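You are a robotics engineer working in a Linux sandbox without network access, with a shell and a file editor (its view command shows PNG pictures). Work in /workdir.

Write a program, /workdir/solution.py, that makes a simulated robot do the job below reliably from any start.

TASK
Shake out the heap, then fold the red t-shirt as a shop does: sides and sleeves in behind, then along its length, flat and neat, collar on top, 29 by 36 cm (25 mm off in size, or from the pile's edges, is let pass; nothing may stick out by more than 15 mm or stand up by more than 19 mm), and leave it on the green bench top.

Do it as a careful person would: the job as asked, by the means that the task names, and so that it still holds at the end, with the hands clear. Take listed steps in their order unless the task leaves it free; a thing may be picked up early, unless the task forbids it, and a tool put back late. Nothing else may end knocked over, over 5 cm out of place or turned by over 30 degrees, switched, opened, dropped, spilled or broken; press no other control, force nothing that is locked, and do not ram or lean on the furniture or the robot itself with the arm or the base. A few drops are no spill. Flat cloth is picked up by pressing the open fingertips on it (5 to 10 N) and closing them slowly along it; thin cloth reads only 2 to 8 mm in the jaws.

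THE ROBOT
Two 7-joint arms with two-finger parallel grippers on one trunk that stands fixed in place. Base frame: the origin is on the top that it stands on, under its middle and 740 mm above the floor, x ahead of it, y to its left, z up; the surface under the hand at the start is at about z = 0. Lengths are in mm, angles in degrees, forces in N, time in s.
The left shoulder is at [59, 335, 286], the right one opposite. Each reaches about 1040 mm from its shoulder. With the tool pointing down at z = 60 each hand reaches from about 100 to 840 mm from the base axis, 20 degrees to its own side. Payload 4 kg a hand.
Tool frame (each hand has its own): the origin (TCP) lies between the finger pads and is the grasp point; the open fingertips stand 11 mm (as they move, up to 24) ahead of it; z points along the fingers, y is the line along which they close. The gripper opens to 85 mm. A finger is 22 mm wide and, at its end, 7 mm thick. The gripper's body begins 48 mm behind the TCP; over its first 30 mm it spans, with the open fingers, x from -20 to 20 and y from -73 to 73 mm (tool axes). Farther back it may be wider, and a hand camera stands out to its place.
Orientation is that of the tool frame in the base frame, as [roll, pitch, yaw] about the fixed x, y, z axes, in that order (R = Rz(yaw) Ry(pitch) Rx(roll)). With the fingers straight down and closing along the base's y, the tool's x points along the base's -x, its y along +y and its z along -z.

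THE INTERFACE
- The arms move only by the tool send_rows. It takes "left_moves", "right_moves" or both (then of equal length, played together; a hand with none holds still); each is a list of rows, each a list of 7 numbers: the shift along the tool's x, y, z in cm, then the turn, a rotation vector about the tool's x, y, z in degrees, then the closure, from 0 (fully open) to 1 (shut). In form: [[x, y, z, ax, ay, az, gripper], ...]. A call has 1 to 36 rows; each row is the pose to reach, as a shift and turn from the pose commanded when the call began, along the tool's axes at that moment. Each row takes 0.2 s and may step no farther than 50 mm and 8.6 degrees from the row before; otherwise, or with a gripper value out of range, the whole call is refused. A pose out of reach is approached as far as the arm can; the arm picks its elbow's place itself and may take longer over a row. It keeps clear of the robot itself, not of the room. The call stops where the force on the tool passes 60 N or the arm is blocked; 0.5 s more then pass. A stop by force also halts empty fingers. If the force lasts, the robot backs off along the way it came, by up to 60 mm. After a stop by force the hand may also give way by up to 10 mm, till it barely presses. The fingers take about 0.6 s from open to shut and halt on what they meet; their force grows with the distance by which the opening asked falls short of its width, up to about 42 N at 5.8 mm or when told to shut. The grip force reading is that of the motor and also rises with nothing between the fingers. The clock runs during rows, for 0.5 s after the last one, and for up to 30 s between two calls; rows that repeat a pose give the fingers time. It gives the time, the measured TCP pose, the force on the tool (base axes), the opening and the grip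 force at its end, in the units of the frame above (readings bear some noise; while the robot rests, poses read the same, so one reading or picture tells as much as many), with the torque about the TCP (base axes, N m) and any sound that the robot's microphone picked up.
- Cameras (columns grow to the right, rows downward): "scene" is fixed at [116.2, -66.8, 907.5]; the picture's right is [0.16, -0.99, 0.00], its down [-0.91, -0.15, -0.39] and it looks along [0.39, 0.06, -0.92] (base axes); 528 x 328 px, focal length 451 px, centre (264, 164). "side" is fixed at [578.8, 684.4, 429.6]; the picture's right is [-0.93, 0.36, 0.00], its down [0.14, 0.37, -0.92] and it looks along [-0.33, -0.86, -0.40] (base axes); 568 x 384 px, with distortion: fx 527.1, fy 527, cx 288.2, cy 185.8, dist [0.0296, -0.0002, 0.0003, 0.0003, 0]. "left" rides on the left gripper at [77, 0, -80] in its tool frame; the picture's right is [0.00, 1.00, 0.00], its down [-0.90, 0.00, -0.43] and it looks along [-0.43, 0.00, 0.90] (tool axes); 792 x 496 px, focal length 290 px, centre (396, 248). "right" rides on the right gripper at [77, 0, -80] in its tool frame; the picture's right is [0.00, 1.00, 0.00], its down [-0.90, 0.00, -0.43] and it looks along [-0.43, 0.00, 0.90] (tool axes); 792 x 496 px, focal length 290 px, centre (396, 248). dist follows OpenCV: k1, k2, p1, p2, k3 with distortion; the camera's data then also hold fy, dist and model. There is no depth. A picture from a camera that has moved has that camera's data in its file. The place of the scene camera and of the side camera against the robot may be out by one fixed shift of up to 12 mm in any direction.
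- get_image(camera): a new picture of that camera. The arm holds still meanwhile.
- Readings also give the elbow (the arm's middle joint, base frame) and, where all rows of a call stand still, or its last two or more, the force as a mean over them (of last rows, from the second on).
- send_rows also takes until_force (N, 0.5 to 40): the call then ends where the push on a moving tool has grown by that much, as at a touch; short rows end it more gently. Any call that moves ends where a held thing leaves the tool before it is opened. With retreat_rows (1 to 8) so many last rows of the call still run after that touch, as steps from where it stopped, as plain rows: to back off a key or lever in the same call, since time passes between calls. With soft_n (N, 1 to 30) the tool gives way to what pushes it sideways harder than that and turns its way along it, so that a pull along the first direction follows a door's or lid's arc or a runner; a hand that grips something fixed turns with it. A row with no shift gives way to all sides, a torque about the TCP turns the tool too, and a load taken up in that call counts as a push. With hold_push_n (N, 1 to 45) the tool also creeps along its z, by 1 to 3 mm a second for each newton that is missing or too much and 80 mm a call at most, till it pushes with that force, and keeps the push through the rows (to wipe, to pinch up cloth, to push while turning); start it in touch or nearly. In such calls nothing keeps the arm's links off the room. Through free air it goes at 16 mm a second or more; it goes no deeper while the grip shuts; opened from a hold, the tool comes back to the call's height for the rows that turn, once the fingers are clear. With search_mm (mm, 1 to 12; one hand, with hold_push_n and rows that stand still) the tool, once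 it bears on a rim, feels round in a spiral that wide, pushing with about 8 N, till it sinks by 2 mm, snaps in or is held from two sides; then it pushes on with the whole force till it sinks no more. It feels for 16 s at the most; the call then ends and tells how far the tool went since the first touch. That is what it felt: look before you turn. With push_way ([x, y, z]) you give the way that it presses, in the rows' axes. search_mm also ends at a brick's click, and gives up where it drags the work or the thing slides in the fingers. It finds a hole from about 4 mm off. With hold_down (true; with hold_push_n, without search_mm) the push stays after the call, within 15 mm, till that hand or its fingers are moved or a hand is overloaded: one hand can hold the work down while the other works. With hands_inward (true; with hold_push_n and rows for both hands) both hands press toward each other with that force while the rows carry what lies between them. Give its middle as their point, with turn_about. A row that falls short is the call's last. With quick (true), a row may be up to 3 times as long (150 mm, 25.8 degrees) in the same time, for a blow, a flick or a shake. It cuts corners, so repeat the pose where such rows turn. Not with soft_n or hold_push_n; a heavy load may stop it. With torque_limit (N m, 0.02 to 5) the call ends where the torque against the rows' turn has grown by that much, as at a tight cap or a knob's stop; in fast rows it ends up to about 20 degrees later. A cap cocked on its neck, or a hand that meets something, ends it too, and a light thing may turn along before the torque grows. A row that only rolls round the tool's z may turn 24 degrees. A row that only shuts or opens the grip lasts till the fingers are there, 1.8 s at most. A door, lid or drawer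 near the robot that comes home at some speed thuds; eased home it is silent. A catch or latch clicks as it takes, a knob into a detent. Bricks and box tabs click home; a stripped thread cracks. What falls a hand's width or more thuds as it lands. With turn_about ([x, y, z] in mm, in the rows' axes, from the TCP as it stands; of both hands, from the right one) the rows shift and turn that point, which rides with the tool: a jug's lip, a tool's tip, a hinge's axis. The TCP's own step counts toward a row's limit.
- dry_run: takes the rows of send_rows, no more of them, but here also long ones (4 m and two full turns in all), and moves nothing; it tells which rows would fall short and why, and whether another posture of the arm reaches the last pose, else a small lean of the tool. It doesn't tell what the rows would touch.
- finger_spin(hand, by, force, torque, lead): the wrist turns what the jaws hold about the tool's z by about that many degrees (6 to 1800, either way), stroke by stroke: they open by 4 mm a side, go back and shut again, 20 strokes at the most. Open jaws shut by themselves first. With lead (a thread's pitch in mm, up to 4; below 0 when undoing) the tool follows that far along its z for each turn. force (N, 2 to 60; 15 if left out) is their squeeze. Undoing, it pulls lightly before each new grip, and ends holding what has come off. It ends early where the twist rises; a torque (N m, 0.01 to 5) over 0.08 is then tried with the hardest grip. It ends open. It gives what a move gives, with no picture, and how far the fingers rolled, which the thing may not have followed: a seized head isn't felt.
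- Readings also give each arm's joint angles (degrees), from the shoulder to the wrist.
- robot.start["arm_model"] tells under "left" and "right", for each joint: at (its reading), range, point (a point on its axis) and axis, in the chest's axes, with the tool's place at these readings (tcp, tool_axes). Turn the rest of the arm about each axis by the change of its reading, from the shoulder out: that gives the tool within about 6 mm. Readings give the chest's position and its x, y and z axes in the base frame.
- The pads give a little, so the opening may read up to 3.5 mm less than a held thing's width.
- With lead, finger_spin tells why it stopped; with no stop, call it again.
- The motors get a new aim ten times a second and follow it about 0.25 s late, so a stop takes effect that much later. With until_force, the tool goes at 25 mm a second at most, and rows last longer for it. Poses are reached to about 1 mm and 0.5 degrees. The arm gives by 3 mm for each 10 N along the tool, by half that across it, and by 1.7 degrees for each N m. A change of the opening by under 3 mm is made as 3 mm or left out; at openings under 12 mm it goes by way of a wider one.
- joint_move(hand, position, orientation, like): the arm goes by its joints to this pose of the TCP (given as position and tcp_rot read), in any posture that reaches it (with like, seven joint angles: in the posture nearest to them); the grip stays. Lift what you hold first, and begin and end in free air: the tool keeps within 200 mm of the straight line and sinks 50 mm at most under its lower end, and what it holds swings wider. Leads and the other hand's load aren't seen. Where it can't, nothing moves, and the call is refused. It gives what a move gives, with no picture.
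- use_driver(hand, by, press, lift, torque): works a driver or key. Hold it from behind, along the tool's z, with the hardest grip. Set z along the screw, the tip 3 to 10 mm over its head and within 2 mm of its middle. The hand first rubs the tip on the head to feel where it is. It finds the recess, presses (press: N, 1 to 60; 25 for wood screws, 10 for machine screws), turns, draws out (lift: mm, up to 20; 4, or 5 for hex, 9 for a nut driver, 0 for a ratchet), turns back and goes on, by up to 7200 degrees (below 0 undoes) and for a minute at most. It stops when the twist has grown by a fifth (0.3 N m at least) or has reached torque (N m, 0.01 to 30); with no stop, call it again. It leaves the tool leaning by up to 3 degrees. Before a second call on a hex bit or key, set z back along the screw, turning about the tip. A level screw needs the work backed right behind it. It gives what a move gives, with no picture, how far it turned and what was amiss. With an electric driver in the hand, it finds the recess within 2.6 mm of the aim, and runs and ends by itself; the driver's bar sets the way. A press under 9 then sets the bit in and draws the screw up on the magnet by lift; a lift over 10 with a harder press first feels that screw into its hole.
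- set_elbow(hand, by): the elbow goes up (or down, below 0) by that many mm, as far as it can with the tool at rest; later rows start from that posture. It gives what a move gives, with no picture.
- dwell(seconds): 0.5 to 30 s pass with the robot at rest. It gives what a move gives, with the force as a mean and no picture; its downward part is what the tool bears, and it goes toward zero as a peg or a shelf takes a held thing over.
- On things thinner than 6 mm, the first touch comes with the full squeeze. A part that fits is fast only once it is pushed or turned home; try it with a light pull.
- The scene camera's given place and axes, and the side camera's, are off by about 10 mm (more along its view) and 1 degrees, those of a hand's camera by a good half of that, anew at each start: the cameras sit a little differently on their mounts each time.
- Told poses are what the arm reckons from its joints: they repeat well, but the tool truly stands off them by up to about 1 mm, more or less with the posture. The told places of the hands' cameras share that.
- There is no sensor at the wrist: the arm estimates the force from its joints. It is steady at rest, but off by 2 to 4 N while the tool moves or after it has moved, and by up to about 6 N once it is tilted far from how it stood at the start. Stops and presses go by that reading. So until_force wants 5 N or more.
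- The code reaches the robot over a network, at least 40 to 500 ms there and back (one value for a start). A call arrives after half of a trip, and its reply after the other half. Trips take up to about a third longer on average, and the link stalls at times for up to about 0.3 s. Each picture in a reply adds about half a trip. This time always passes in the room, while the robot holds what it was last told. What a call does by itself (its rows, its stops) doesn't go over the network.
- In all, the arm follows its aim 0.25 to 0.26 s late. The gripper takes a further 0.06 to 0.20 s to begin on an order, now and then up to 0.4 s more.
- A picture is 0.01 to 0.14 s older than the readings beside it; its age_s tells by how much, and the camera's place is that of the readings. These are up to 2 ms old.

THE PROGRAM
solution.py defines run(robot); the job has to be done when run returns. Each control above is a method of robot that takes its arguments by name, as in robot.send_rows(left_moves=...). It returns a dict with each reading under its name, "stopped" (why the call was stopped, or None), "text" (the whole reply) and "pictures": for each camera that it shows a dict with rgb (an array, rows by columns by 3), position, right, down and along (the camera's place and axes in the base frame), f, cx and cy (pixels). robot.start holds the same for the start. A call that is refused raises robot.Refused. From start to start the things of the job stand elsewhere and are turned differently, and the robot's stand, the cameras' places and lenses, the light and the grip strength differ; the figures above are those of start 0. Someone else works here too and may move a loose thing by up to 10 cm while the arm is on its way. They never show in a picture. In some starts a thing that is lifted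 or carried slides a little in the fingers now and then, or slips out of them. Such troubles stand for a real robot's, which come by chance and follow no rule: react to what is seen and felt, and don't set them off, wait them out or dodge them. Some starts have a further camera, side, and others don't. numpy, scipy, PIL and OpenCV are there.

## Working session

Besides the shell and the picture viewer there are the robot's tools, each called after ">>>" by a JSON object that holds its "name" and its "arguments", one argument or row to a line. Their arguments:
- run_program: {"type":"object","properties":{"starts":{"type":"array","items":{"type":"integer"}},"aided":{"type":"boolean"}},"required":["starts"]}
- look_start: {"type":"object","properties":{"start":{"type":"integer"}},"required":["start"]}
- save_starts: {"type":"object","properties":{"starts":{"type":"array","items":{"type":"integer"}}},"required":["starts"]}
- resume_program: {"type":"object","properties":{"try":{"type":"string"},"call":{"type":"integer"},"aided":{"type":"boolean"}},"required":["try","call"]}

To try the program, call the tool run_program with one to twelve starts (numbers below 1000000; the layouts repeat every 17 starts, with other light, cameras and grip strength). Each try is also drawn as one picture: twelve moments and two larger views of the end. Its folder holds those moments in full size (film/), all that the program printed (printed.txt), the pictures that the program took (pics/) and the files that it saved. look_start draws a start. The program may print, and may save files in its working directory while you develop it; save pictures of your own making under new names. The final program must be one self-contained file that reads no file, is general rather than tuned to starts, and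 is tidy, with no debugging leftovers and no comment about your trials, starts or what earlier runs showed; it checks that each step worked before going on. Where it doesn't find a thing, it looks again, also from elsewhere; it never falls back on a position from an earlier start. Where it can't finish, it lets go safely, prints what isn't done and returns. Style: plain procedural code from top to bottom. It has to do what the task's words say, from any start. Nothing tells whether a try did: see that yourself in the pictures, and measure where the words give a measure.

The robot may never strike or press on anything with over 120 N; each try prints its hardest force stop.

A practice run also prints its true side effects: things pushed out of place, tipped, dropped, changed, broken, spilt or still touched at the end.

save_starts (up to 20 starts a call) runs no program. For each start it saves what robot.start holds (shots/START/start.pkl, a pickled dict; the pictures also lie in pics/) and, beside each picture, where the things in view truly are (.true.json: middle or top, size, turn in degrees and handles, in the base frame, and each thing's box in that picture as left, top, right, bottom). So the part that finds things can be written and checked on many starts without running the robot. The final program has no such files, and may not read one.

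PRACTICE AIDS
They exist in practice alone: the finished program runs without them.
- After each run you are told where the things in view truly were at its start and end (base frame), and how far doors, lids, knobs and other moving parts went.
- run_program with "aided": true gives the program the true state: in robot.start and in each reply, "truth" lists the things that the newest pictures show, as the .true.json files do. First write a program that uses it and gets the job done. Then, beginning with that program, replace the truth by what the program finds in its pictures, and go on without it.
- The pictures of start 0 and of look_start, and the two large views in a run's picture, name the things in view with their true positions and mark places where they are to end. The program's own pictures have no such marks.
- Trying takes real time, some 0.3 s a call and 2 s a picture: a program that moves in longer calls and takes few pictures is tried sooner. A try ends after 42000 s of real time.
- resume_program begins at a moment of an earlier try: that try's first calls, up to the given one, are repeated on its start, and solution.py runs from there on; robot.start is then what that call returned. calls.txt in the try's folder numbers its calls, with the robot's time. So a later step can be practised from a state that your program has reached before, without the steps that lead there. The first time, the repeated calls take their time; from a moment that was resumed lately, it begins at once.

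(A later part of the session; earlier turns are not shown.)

View /workdir/v/d0.png

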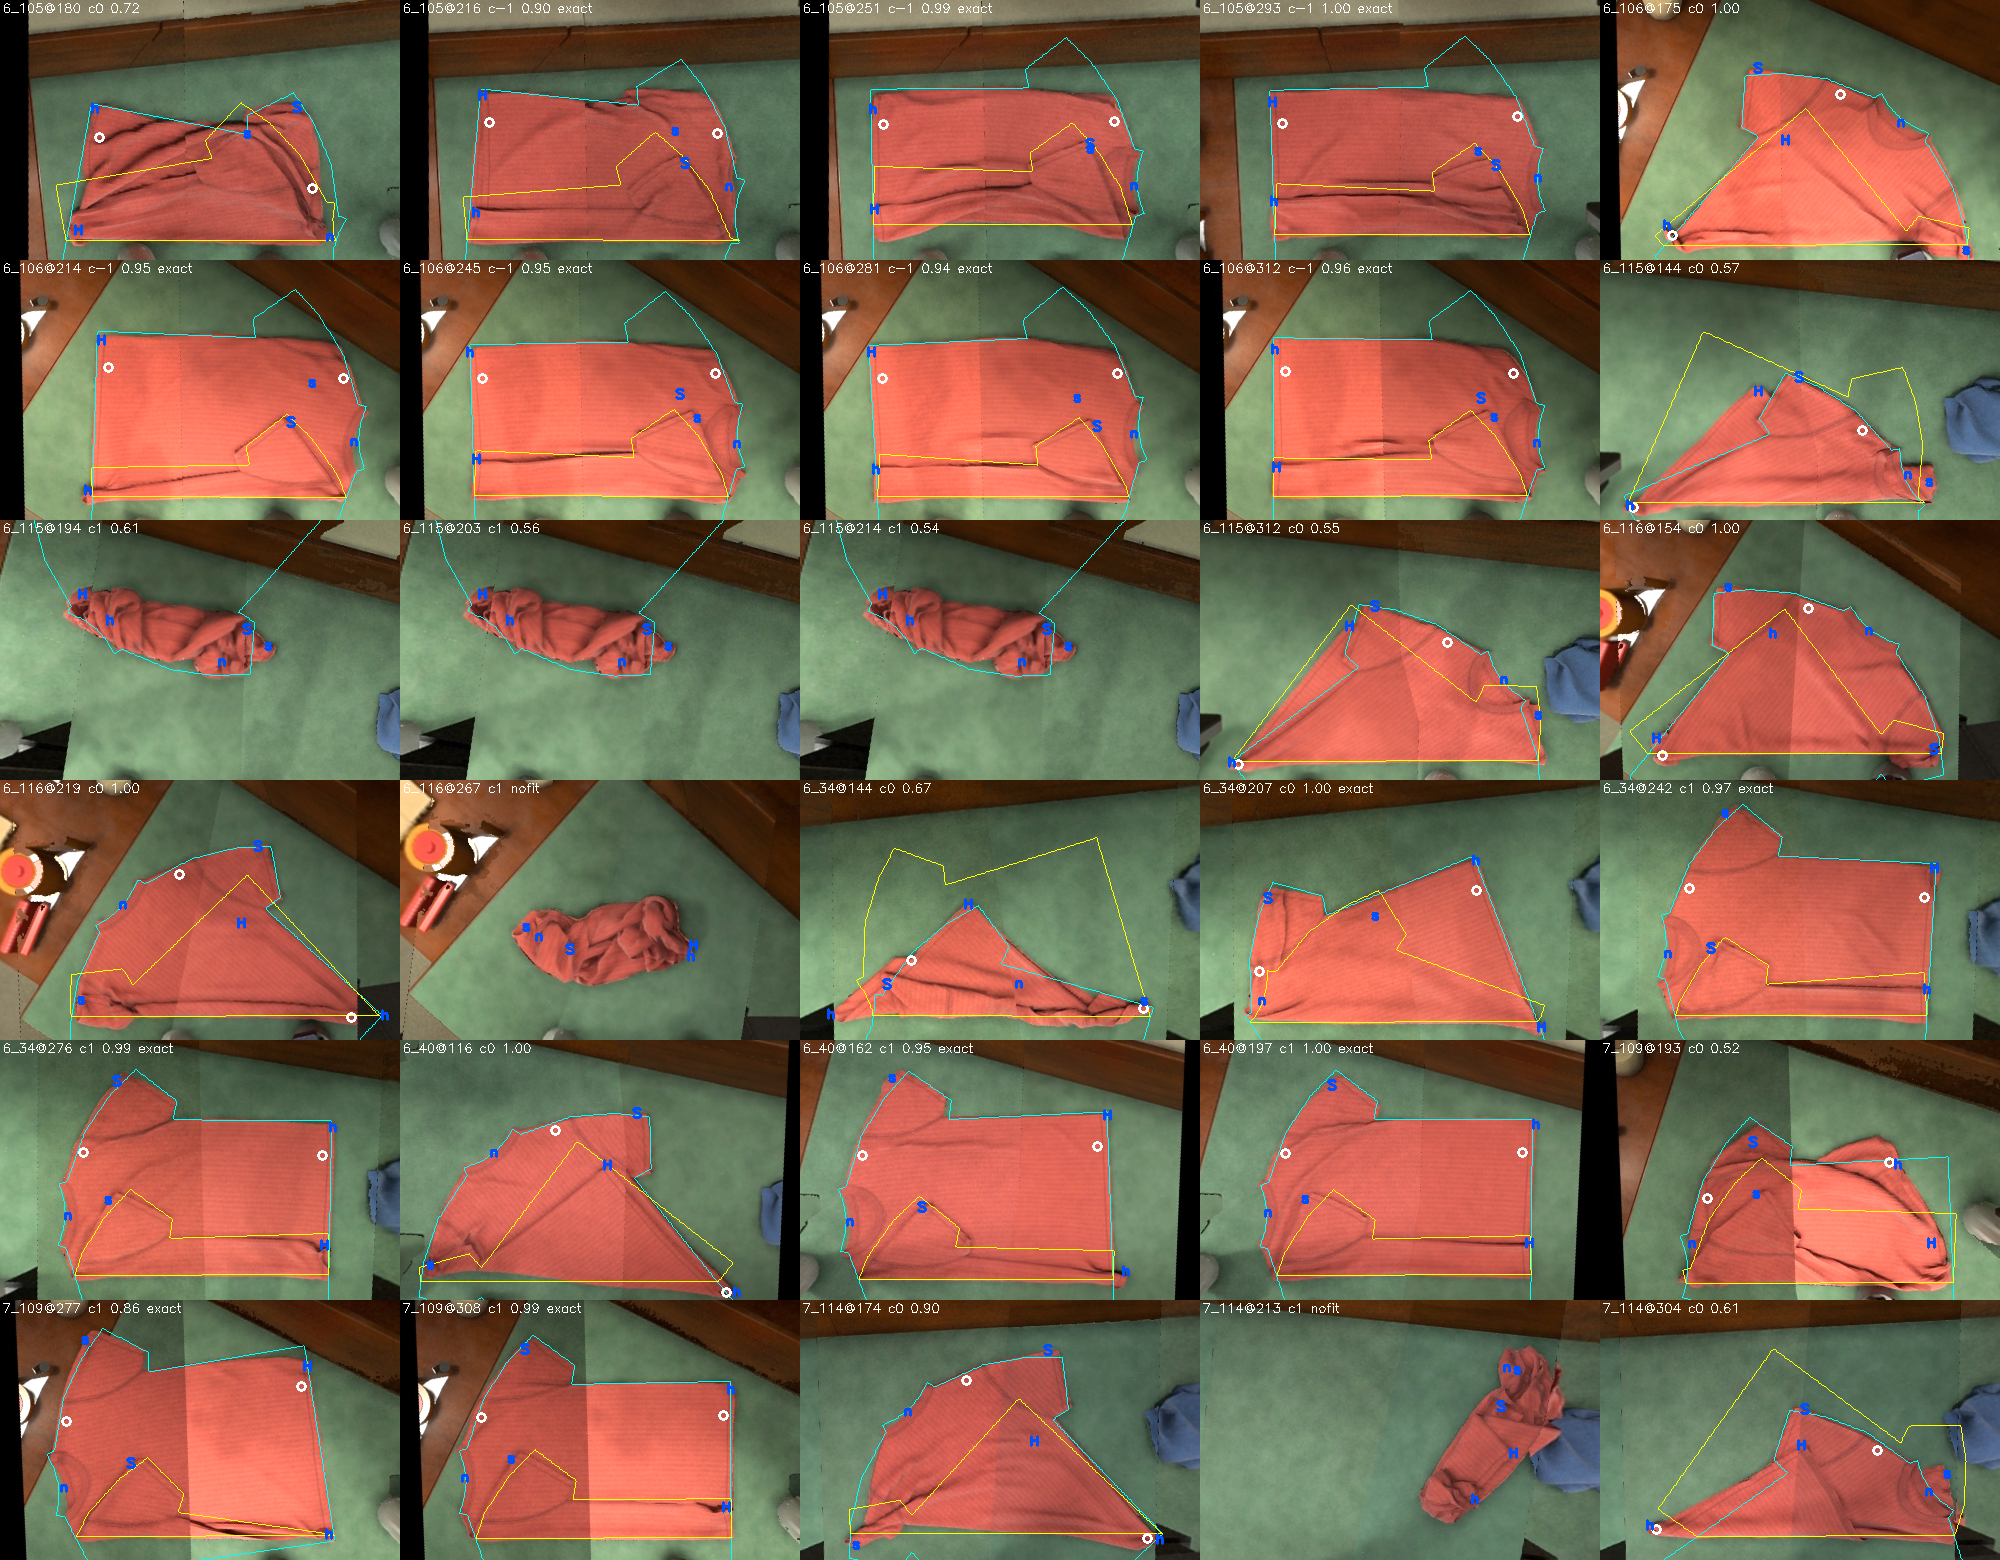

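View /workdir/v/d1.png

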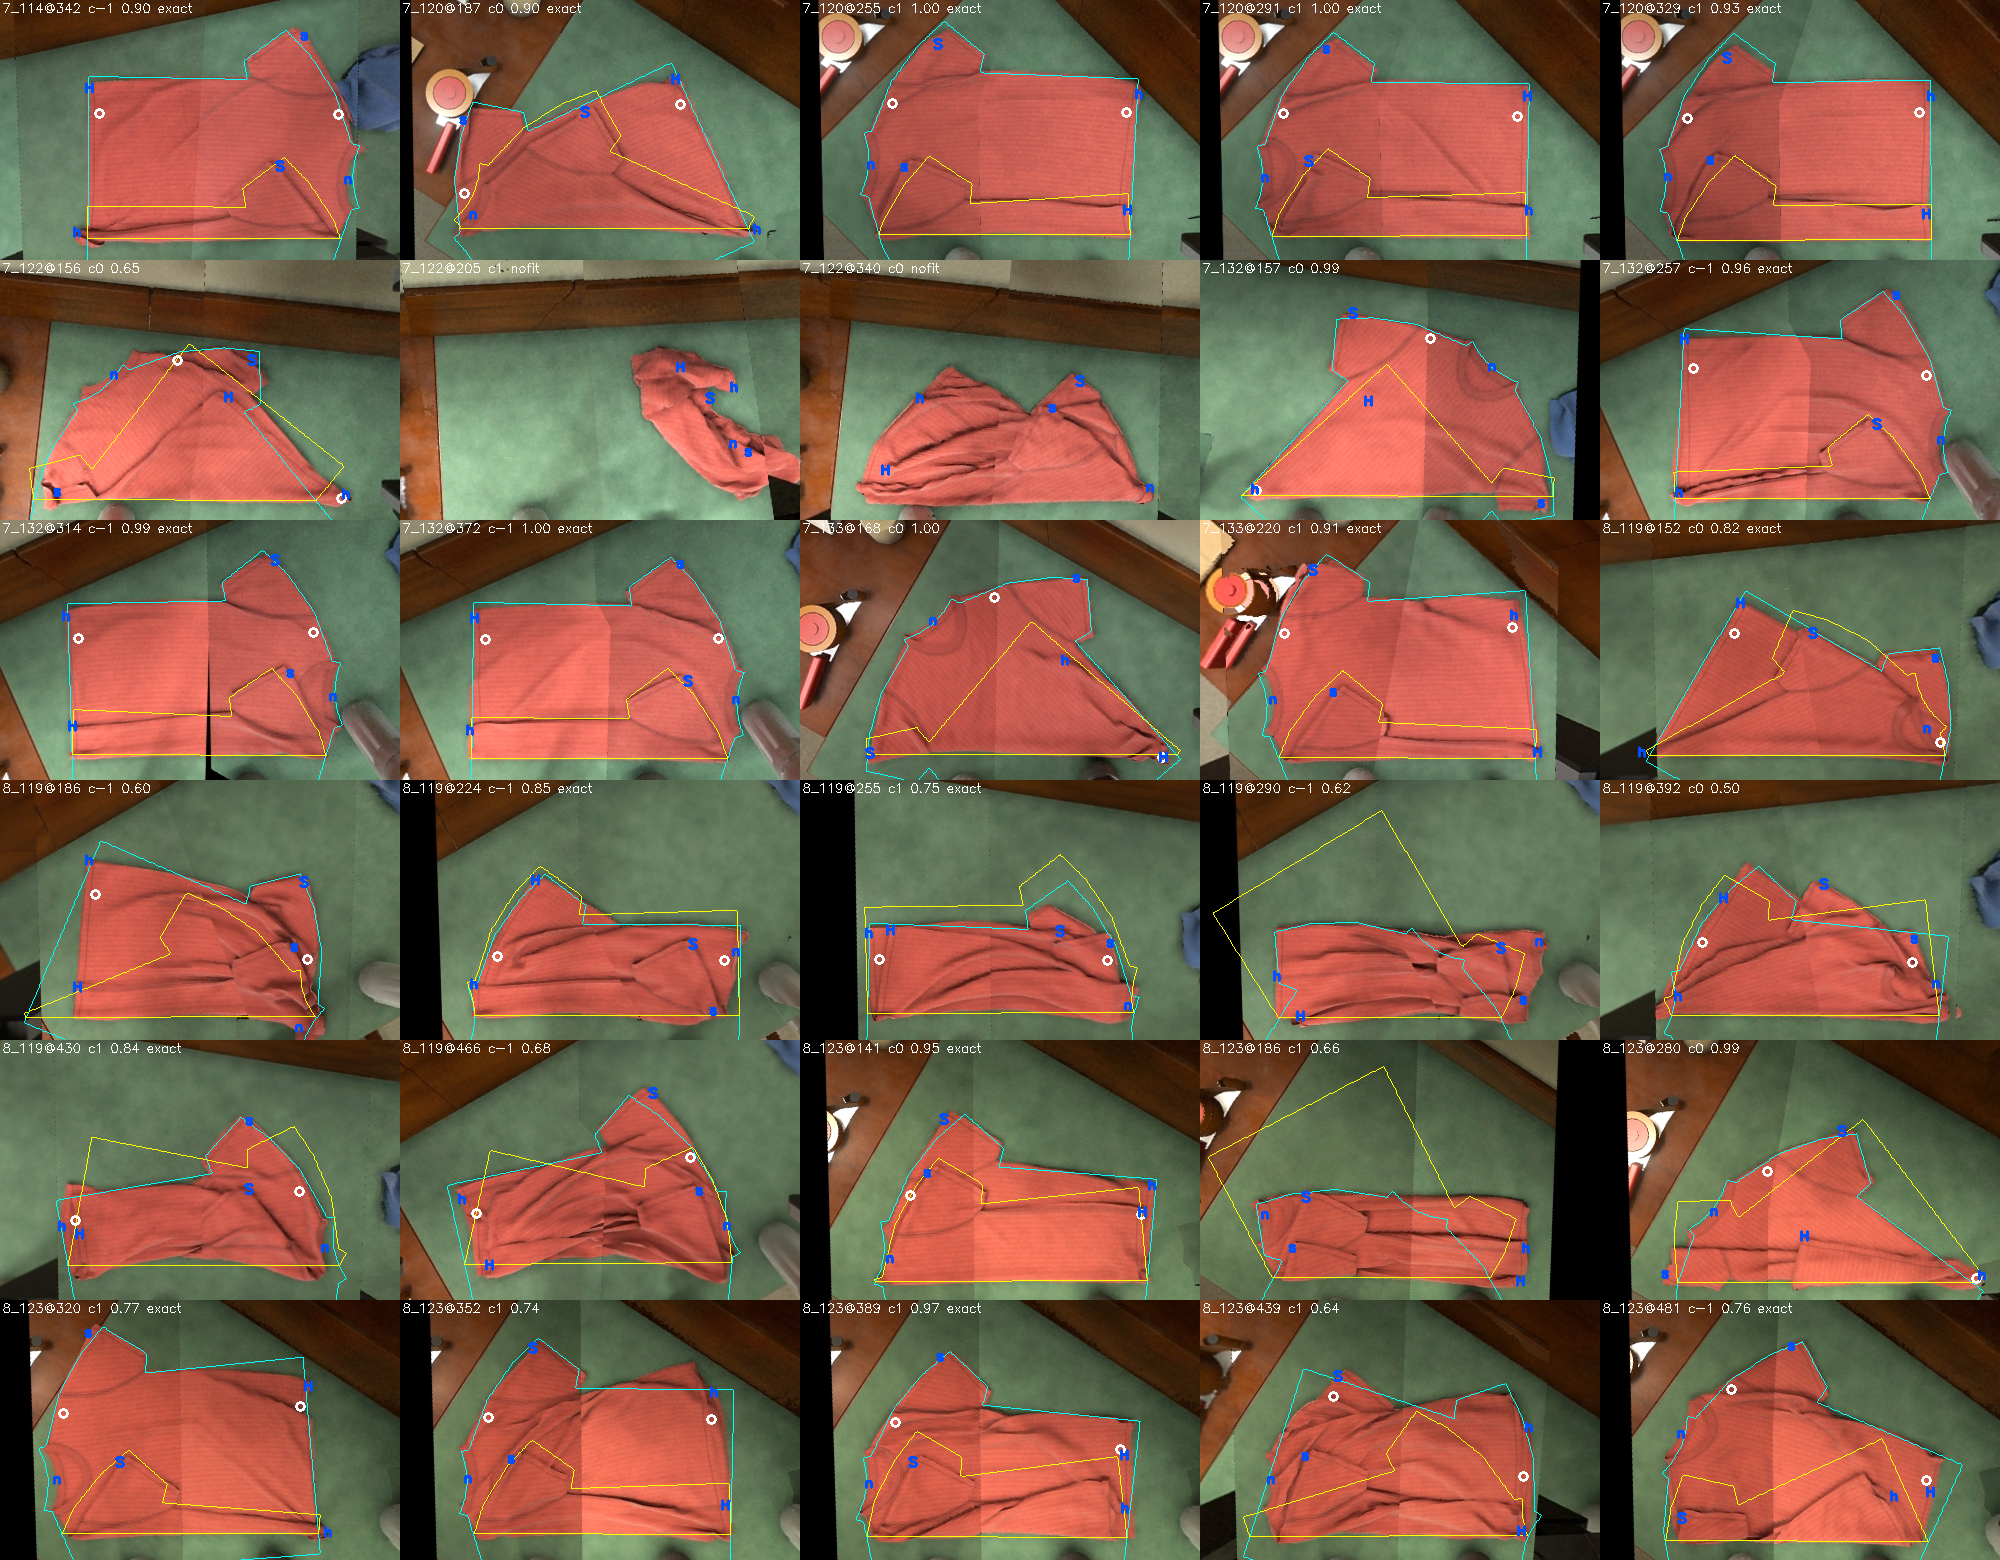

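View /workdir/v/d2.png

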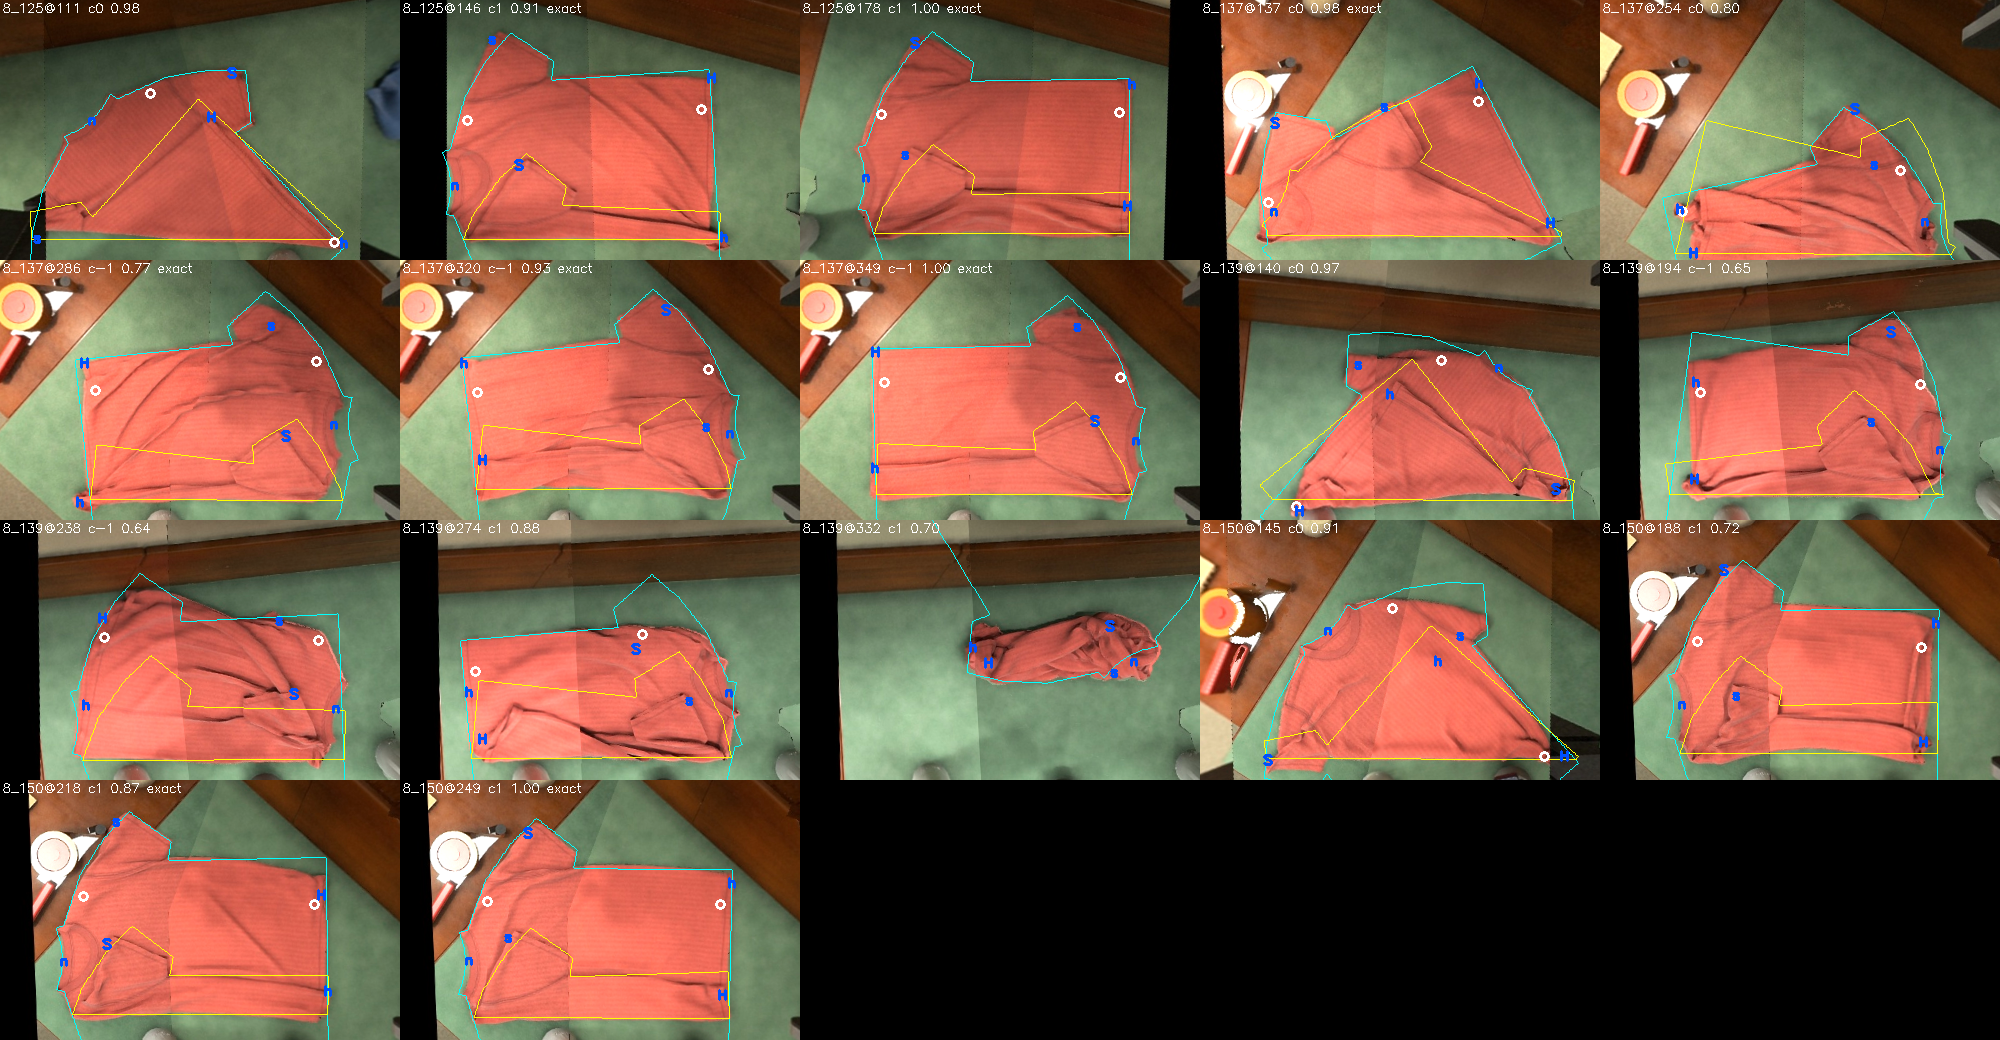

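```bash
cd /workdir; grep -B8 "^TROUBLE" runs/018_start139/log.txt | grep -v "^    T" | cut -c1-400; grep "^frame" runs/018_start139/log.txt; grep -h -E "^risk (1[5-9]|[2-9][0-9])" runs/018_start1{19,23,25,37,50}/log.txt | cut -c1-260; for s in 119 123 125 137 139 150; do grep -E "^#" runs/018_start$s/log.txt | sed -E 's/.* real ([0-9]+) .*/\1/' | paste -sd+ | bc; done
```

```text
    l [269, 379, 590, 84, 0, 0, -2] F [0.6, 1.0, 2.4] w 2.8 q [-36, -27, -3, 74, -12, 103, -56]
    r [225, -51, 590, 94, 0, 0, -4] F [0.1, 2.2, 0.2] w 6.0 q [100, -14, 20, 65, 17, 101, 21]
#shake:1023 rows 10 clock 307.2 dt 2.6 real 59 miss 2 {'quick': True} 
    l [269, 379, 590, 84, 0, 0, -2] F [0.8, 0.0, 1.6] w 2.8 q [-36, -26, -3, 74, -12, 103, -56]
    r [225, -51, 590, 94, 0, 0, -4] F [0.8, 1.3, -1.7] w 6.0 q [102, -14, 21, 65, 18, 101, 20]
risk 44 strain 3.0 right short 8 row 30 at [90, -47, 42, 107, 38, 11, 6] q [42, 28, -41, 144, -112, -9, 143]; right joint 4 0 row 24 at [115, -49, 24, 107, 0, 10, 6]; right room -1 row 29 at [90, -47, 8, 107, 38, 11, 6]
TROUBLE the way is not free
--
    l [274, 444, 590, 102, 0, -9, 4] F [-0.6, -0.8, 2.2] w 3.2 q [-143, 22, -148, 63, 19, 112, -96]
    r [216, -132, 590, 96, 0, 0, -1] F [1.2, 2.7, -2.0] w 3.6 q [49, -21, -1, 71, 0, 101, 46]
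#shake:1023 rows 6 clock 419.8 dt 2.8 real 79 miss 1 {'quick': True} 
    l [274, 444, 590, 102, 0, -9, 4] F [-0.4, -0.8, 1.1] w 3.2 q [-143, 22, -148, 63, 18, 112, -96]
    r [216, -132, 590, 96, 0, 0, -1] F [2.6, 1.5, -2.0] w 3.6 q [50, -21, -1, 70, 0, 101, 45]
risk 33 strain 8.9 left short 12 row 1 at [408, 434, 590, 112, 0, -6, 4] q [-142, -6, -100, 49, -21, 111, -81]; left joint 6 0 row 2 at [478, 429, 590, 118, 0, -5, 4]; left room 14 row 3 at [499, 427, 590, 119, 0, -4, 4]
TROUBLE the way is not free
frame 1 {'cost': 204, 'origin': [105, 152], 'angle': -3, 'extent': 396} [390, 420]
frame -1 {'cost': 194, 'origin': [100, 152], 'angle': -6, 'extent': 433} [385, 445]
frame 0 {'cost': 135, 'origin': [135, 128], 'angle': 6, 'extent': 378} [420, 335]
frame 0 {'cost': 109, 'origin': [100, 212], 'angle': -6, 'extent': 412} [375, 450]bash: bc: command not found
bash: bc: command not found
bash: bc: command not found
bash: bc: command not found
bash: bc: command not found
bash: bc: command not found
```

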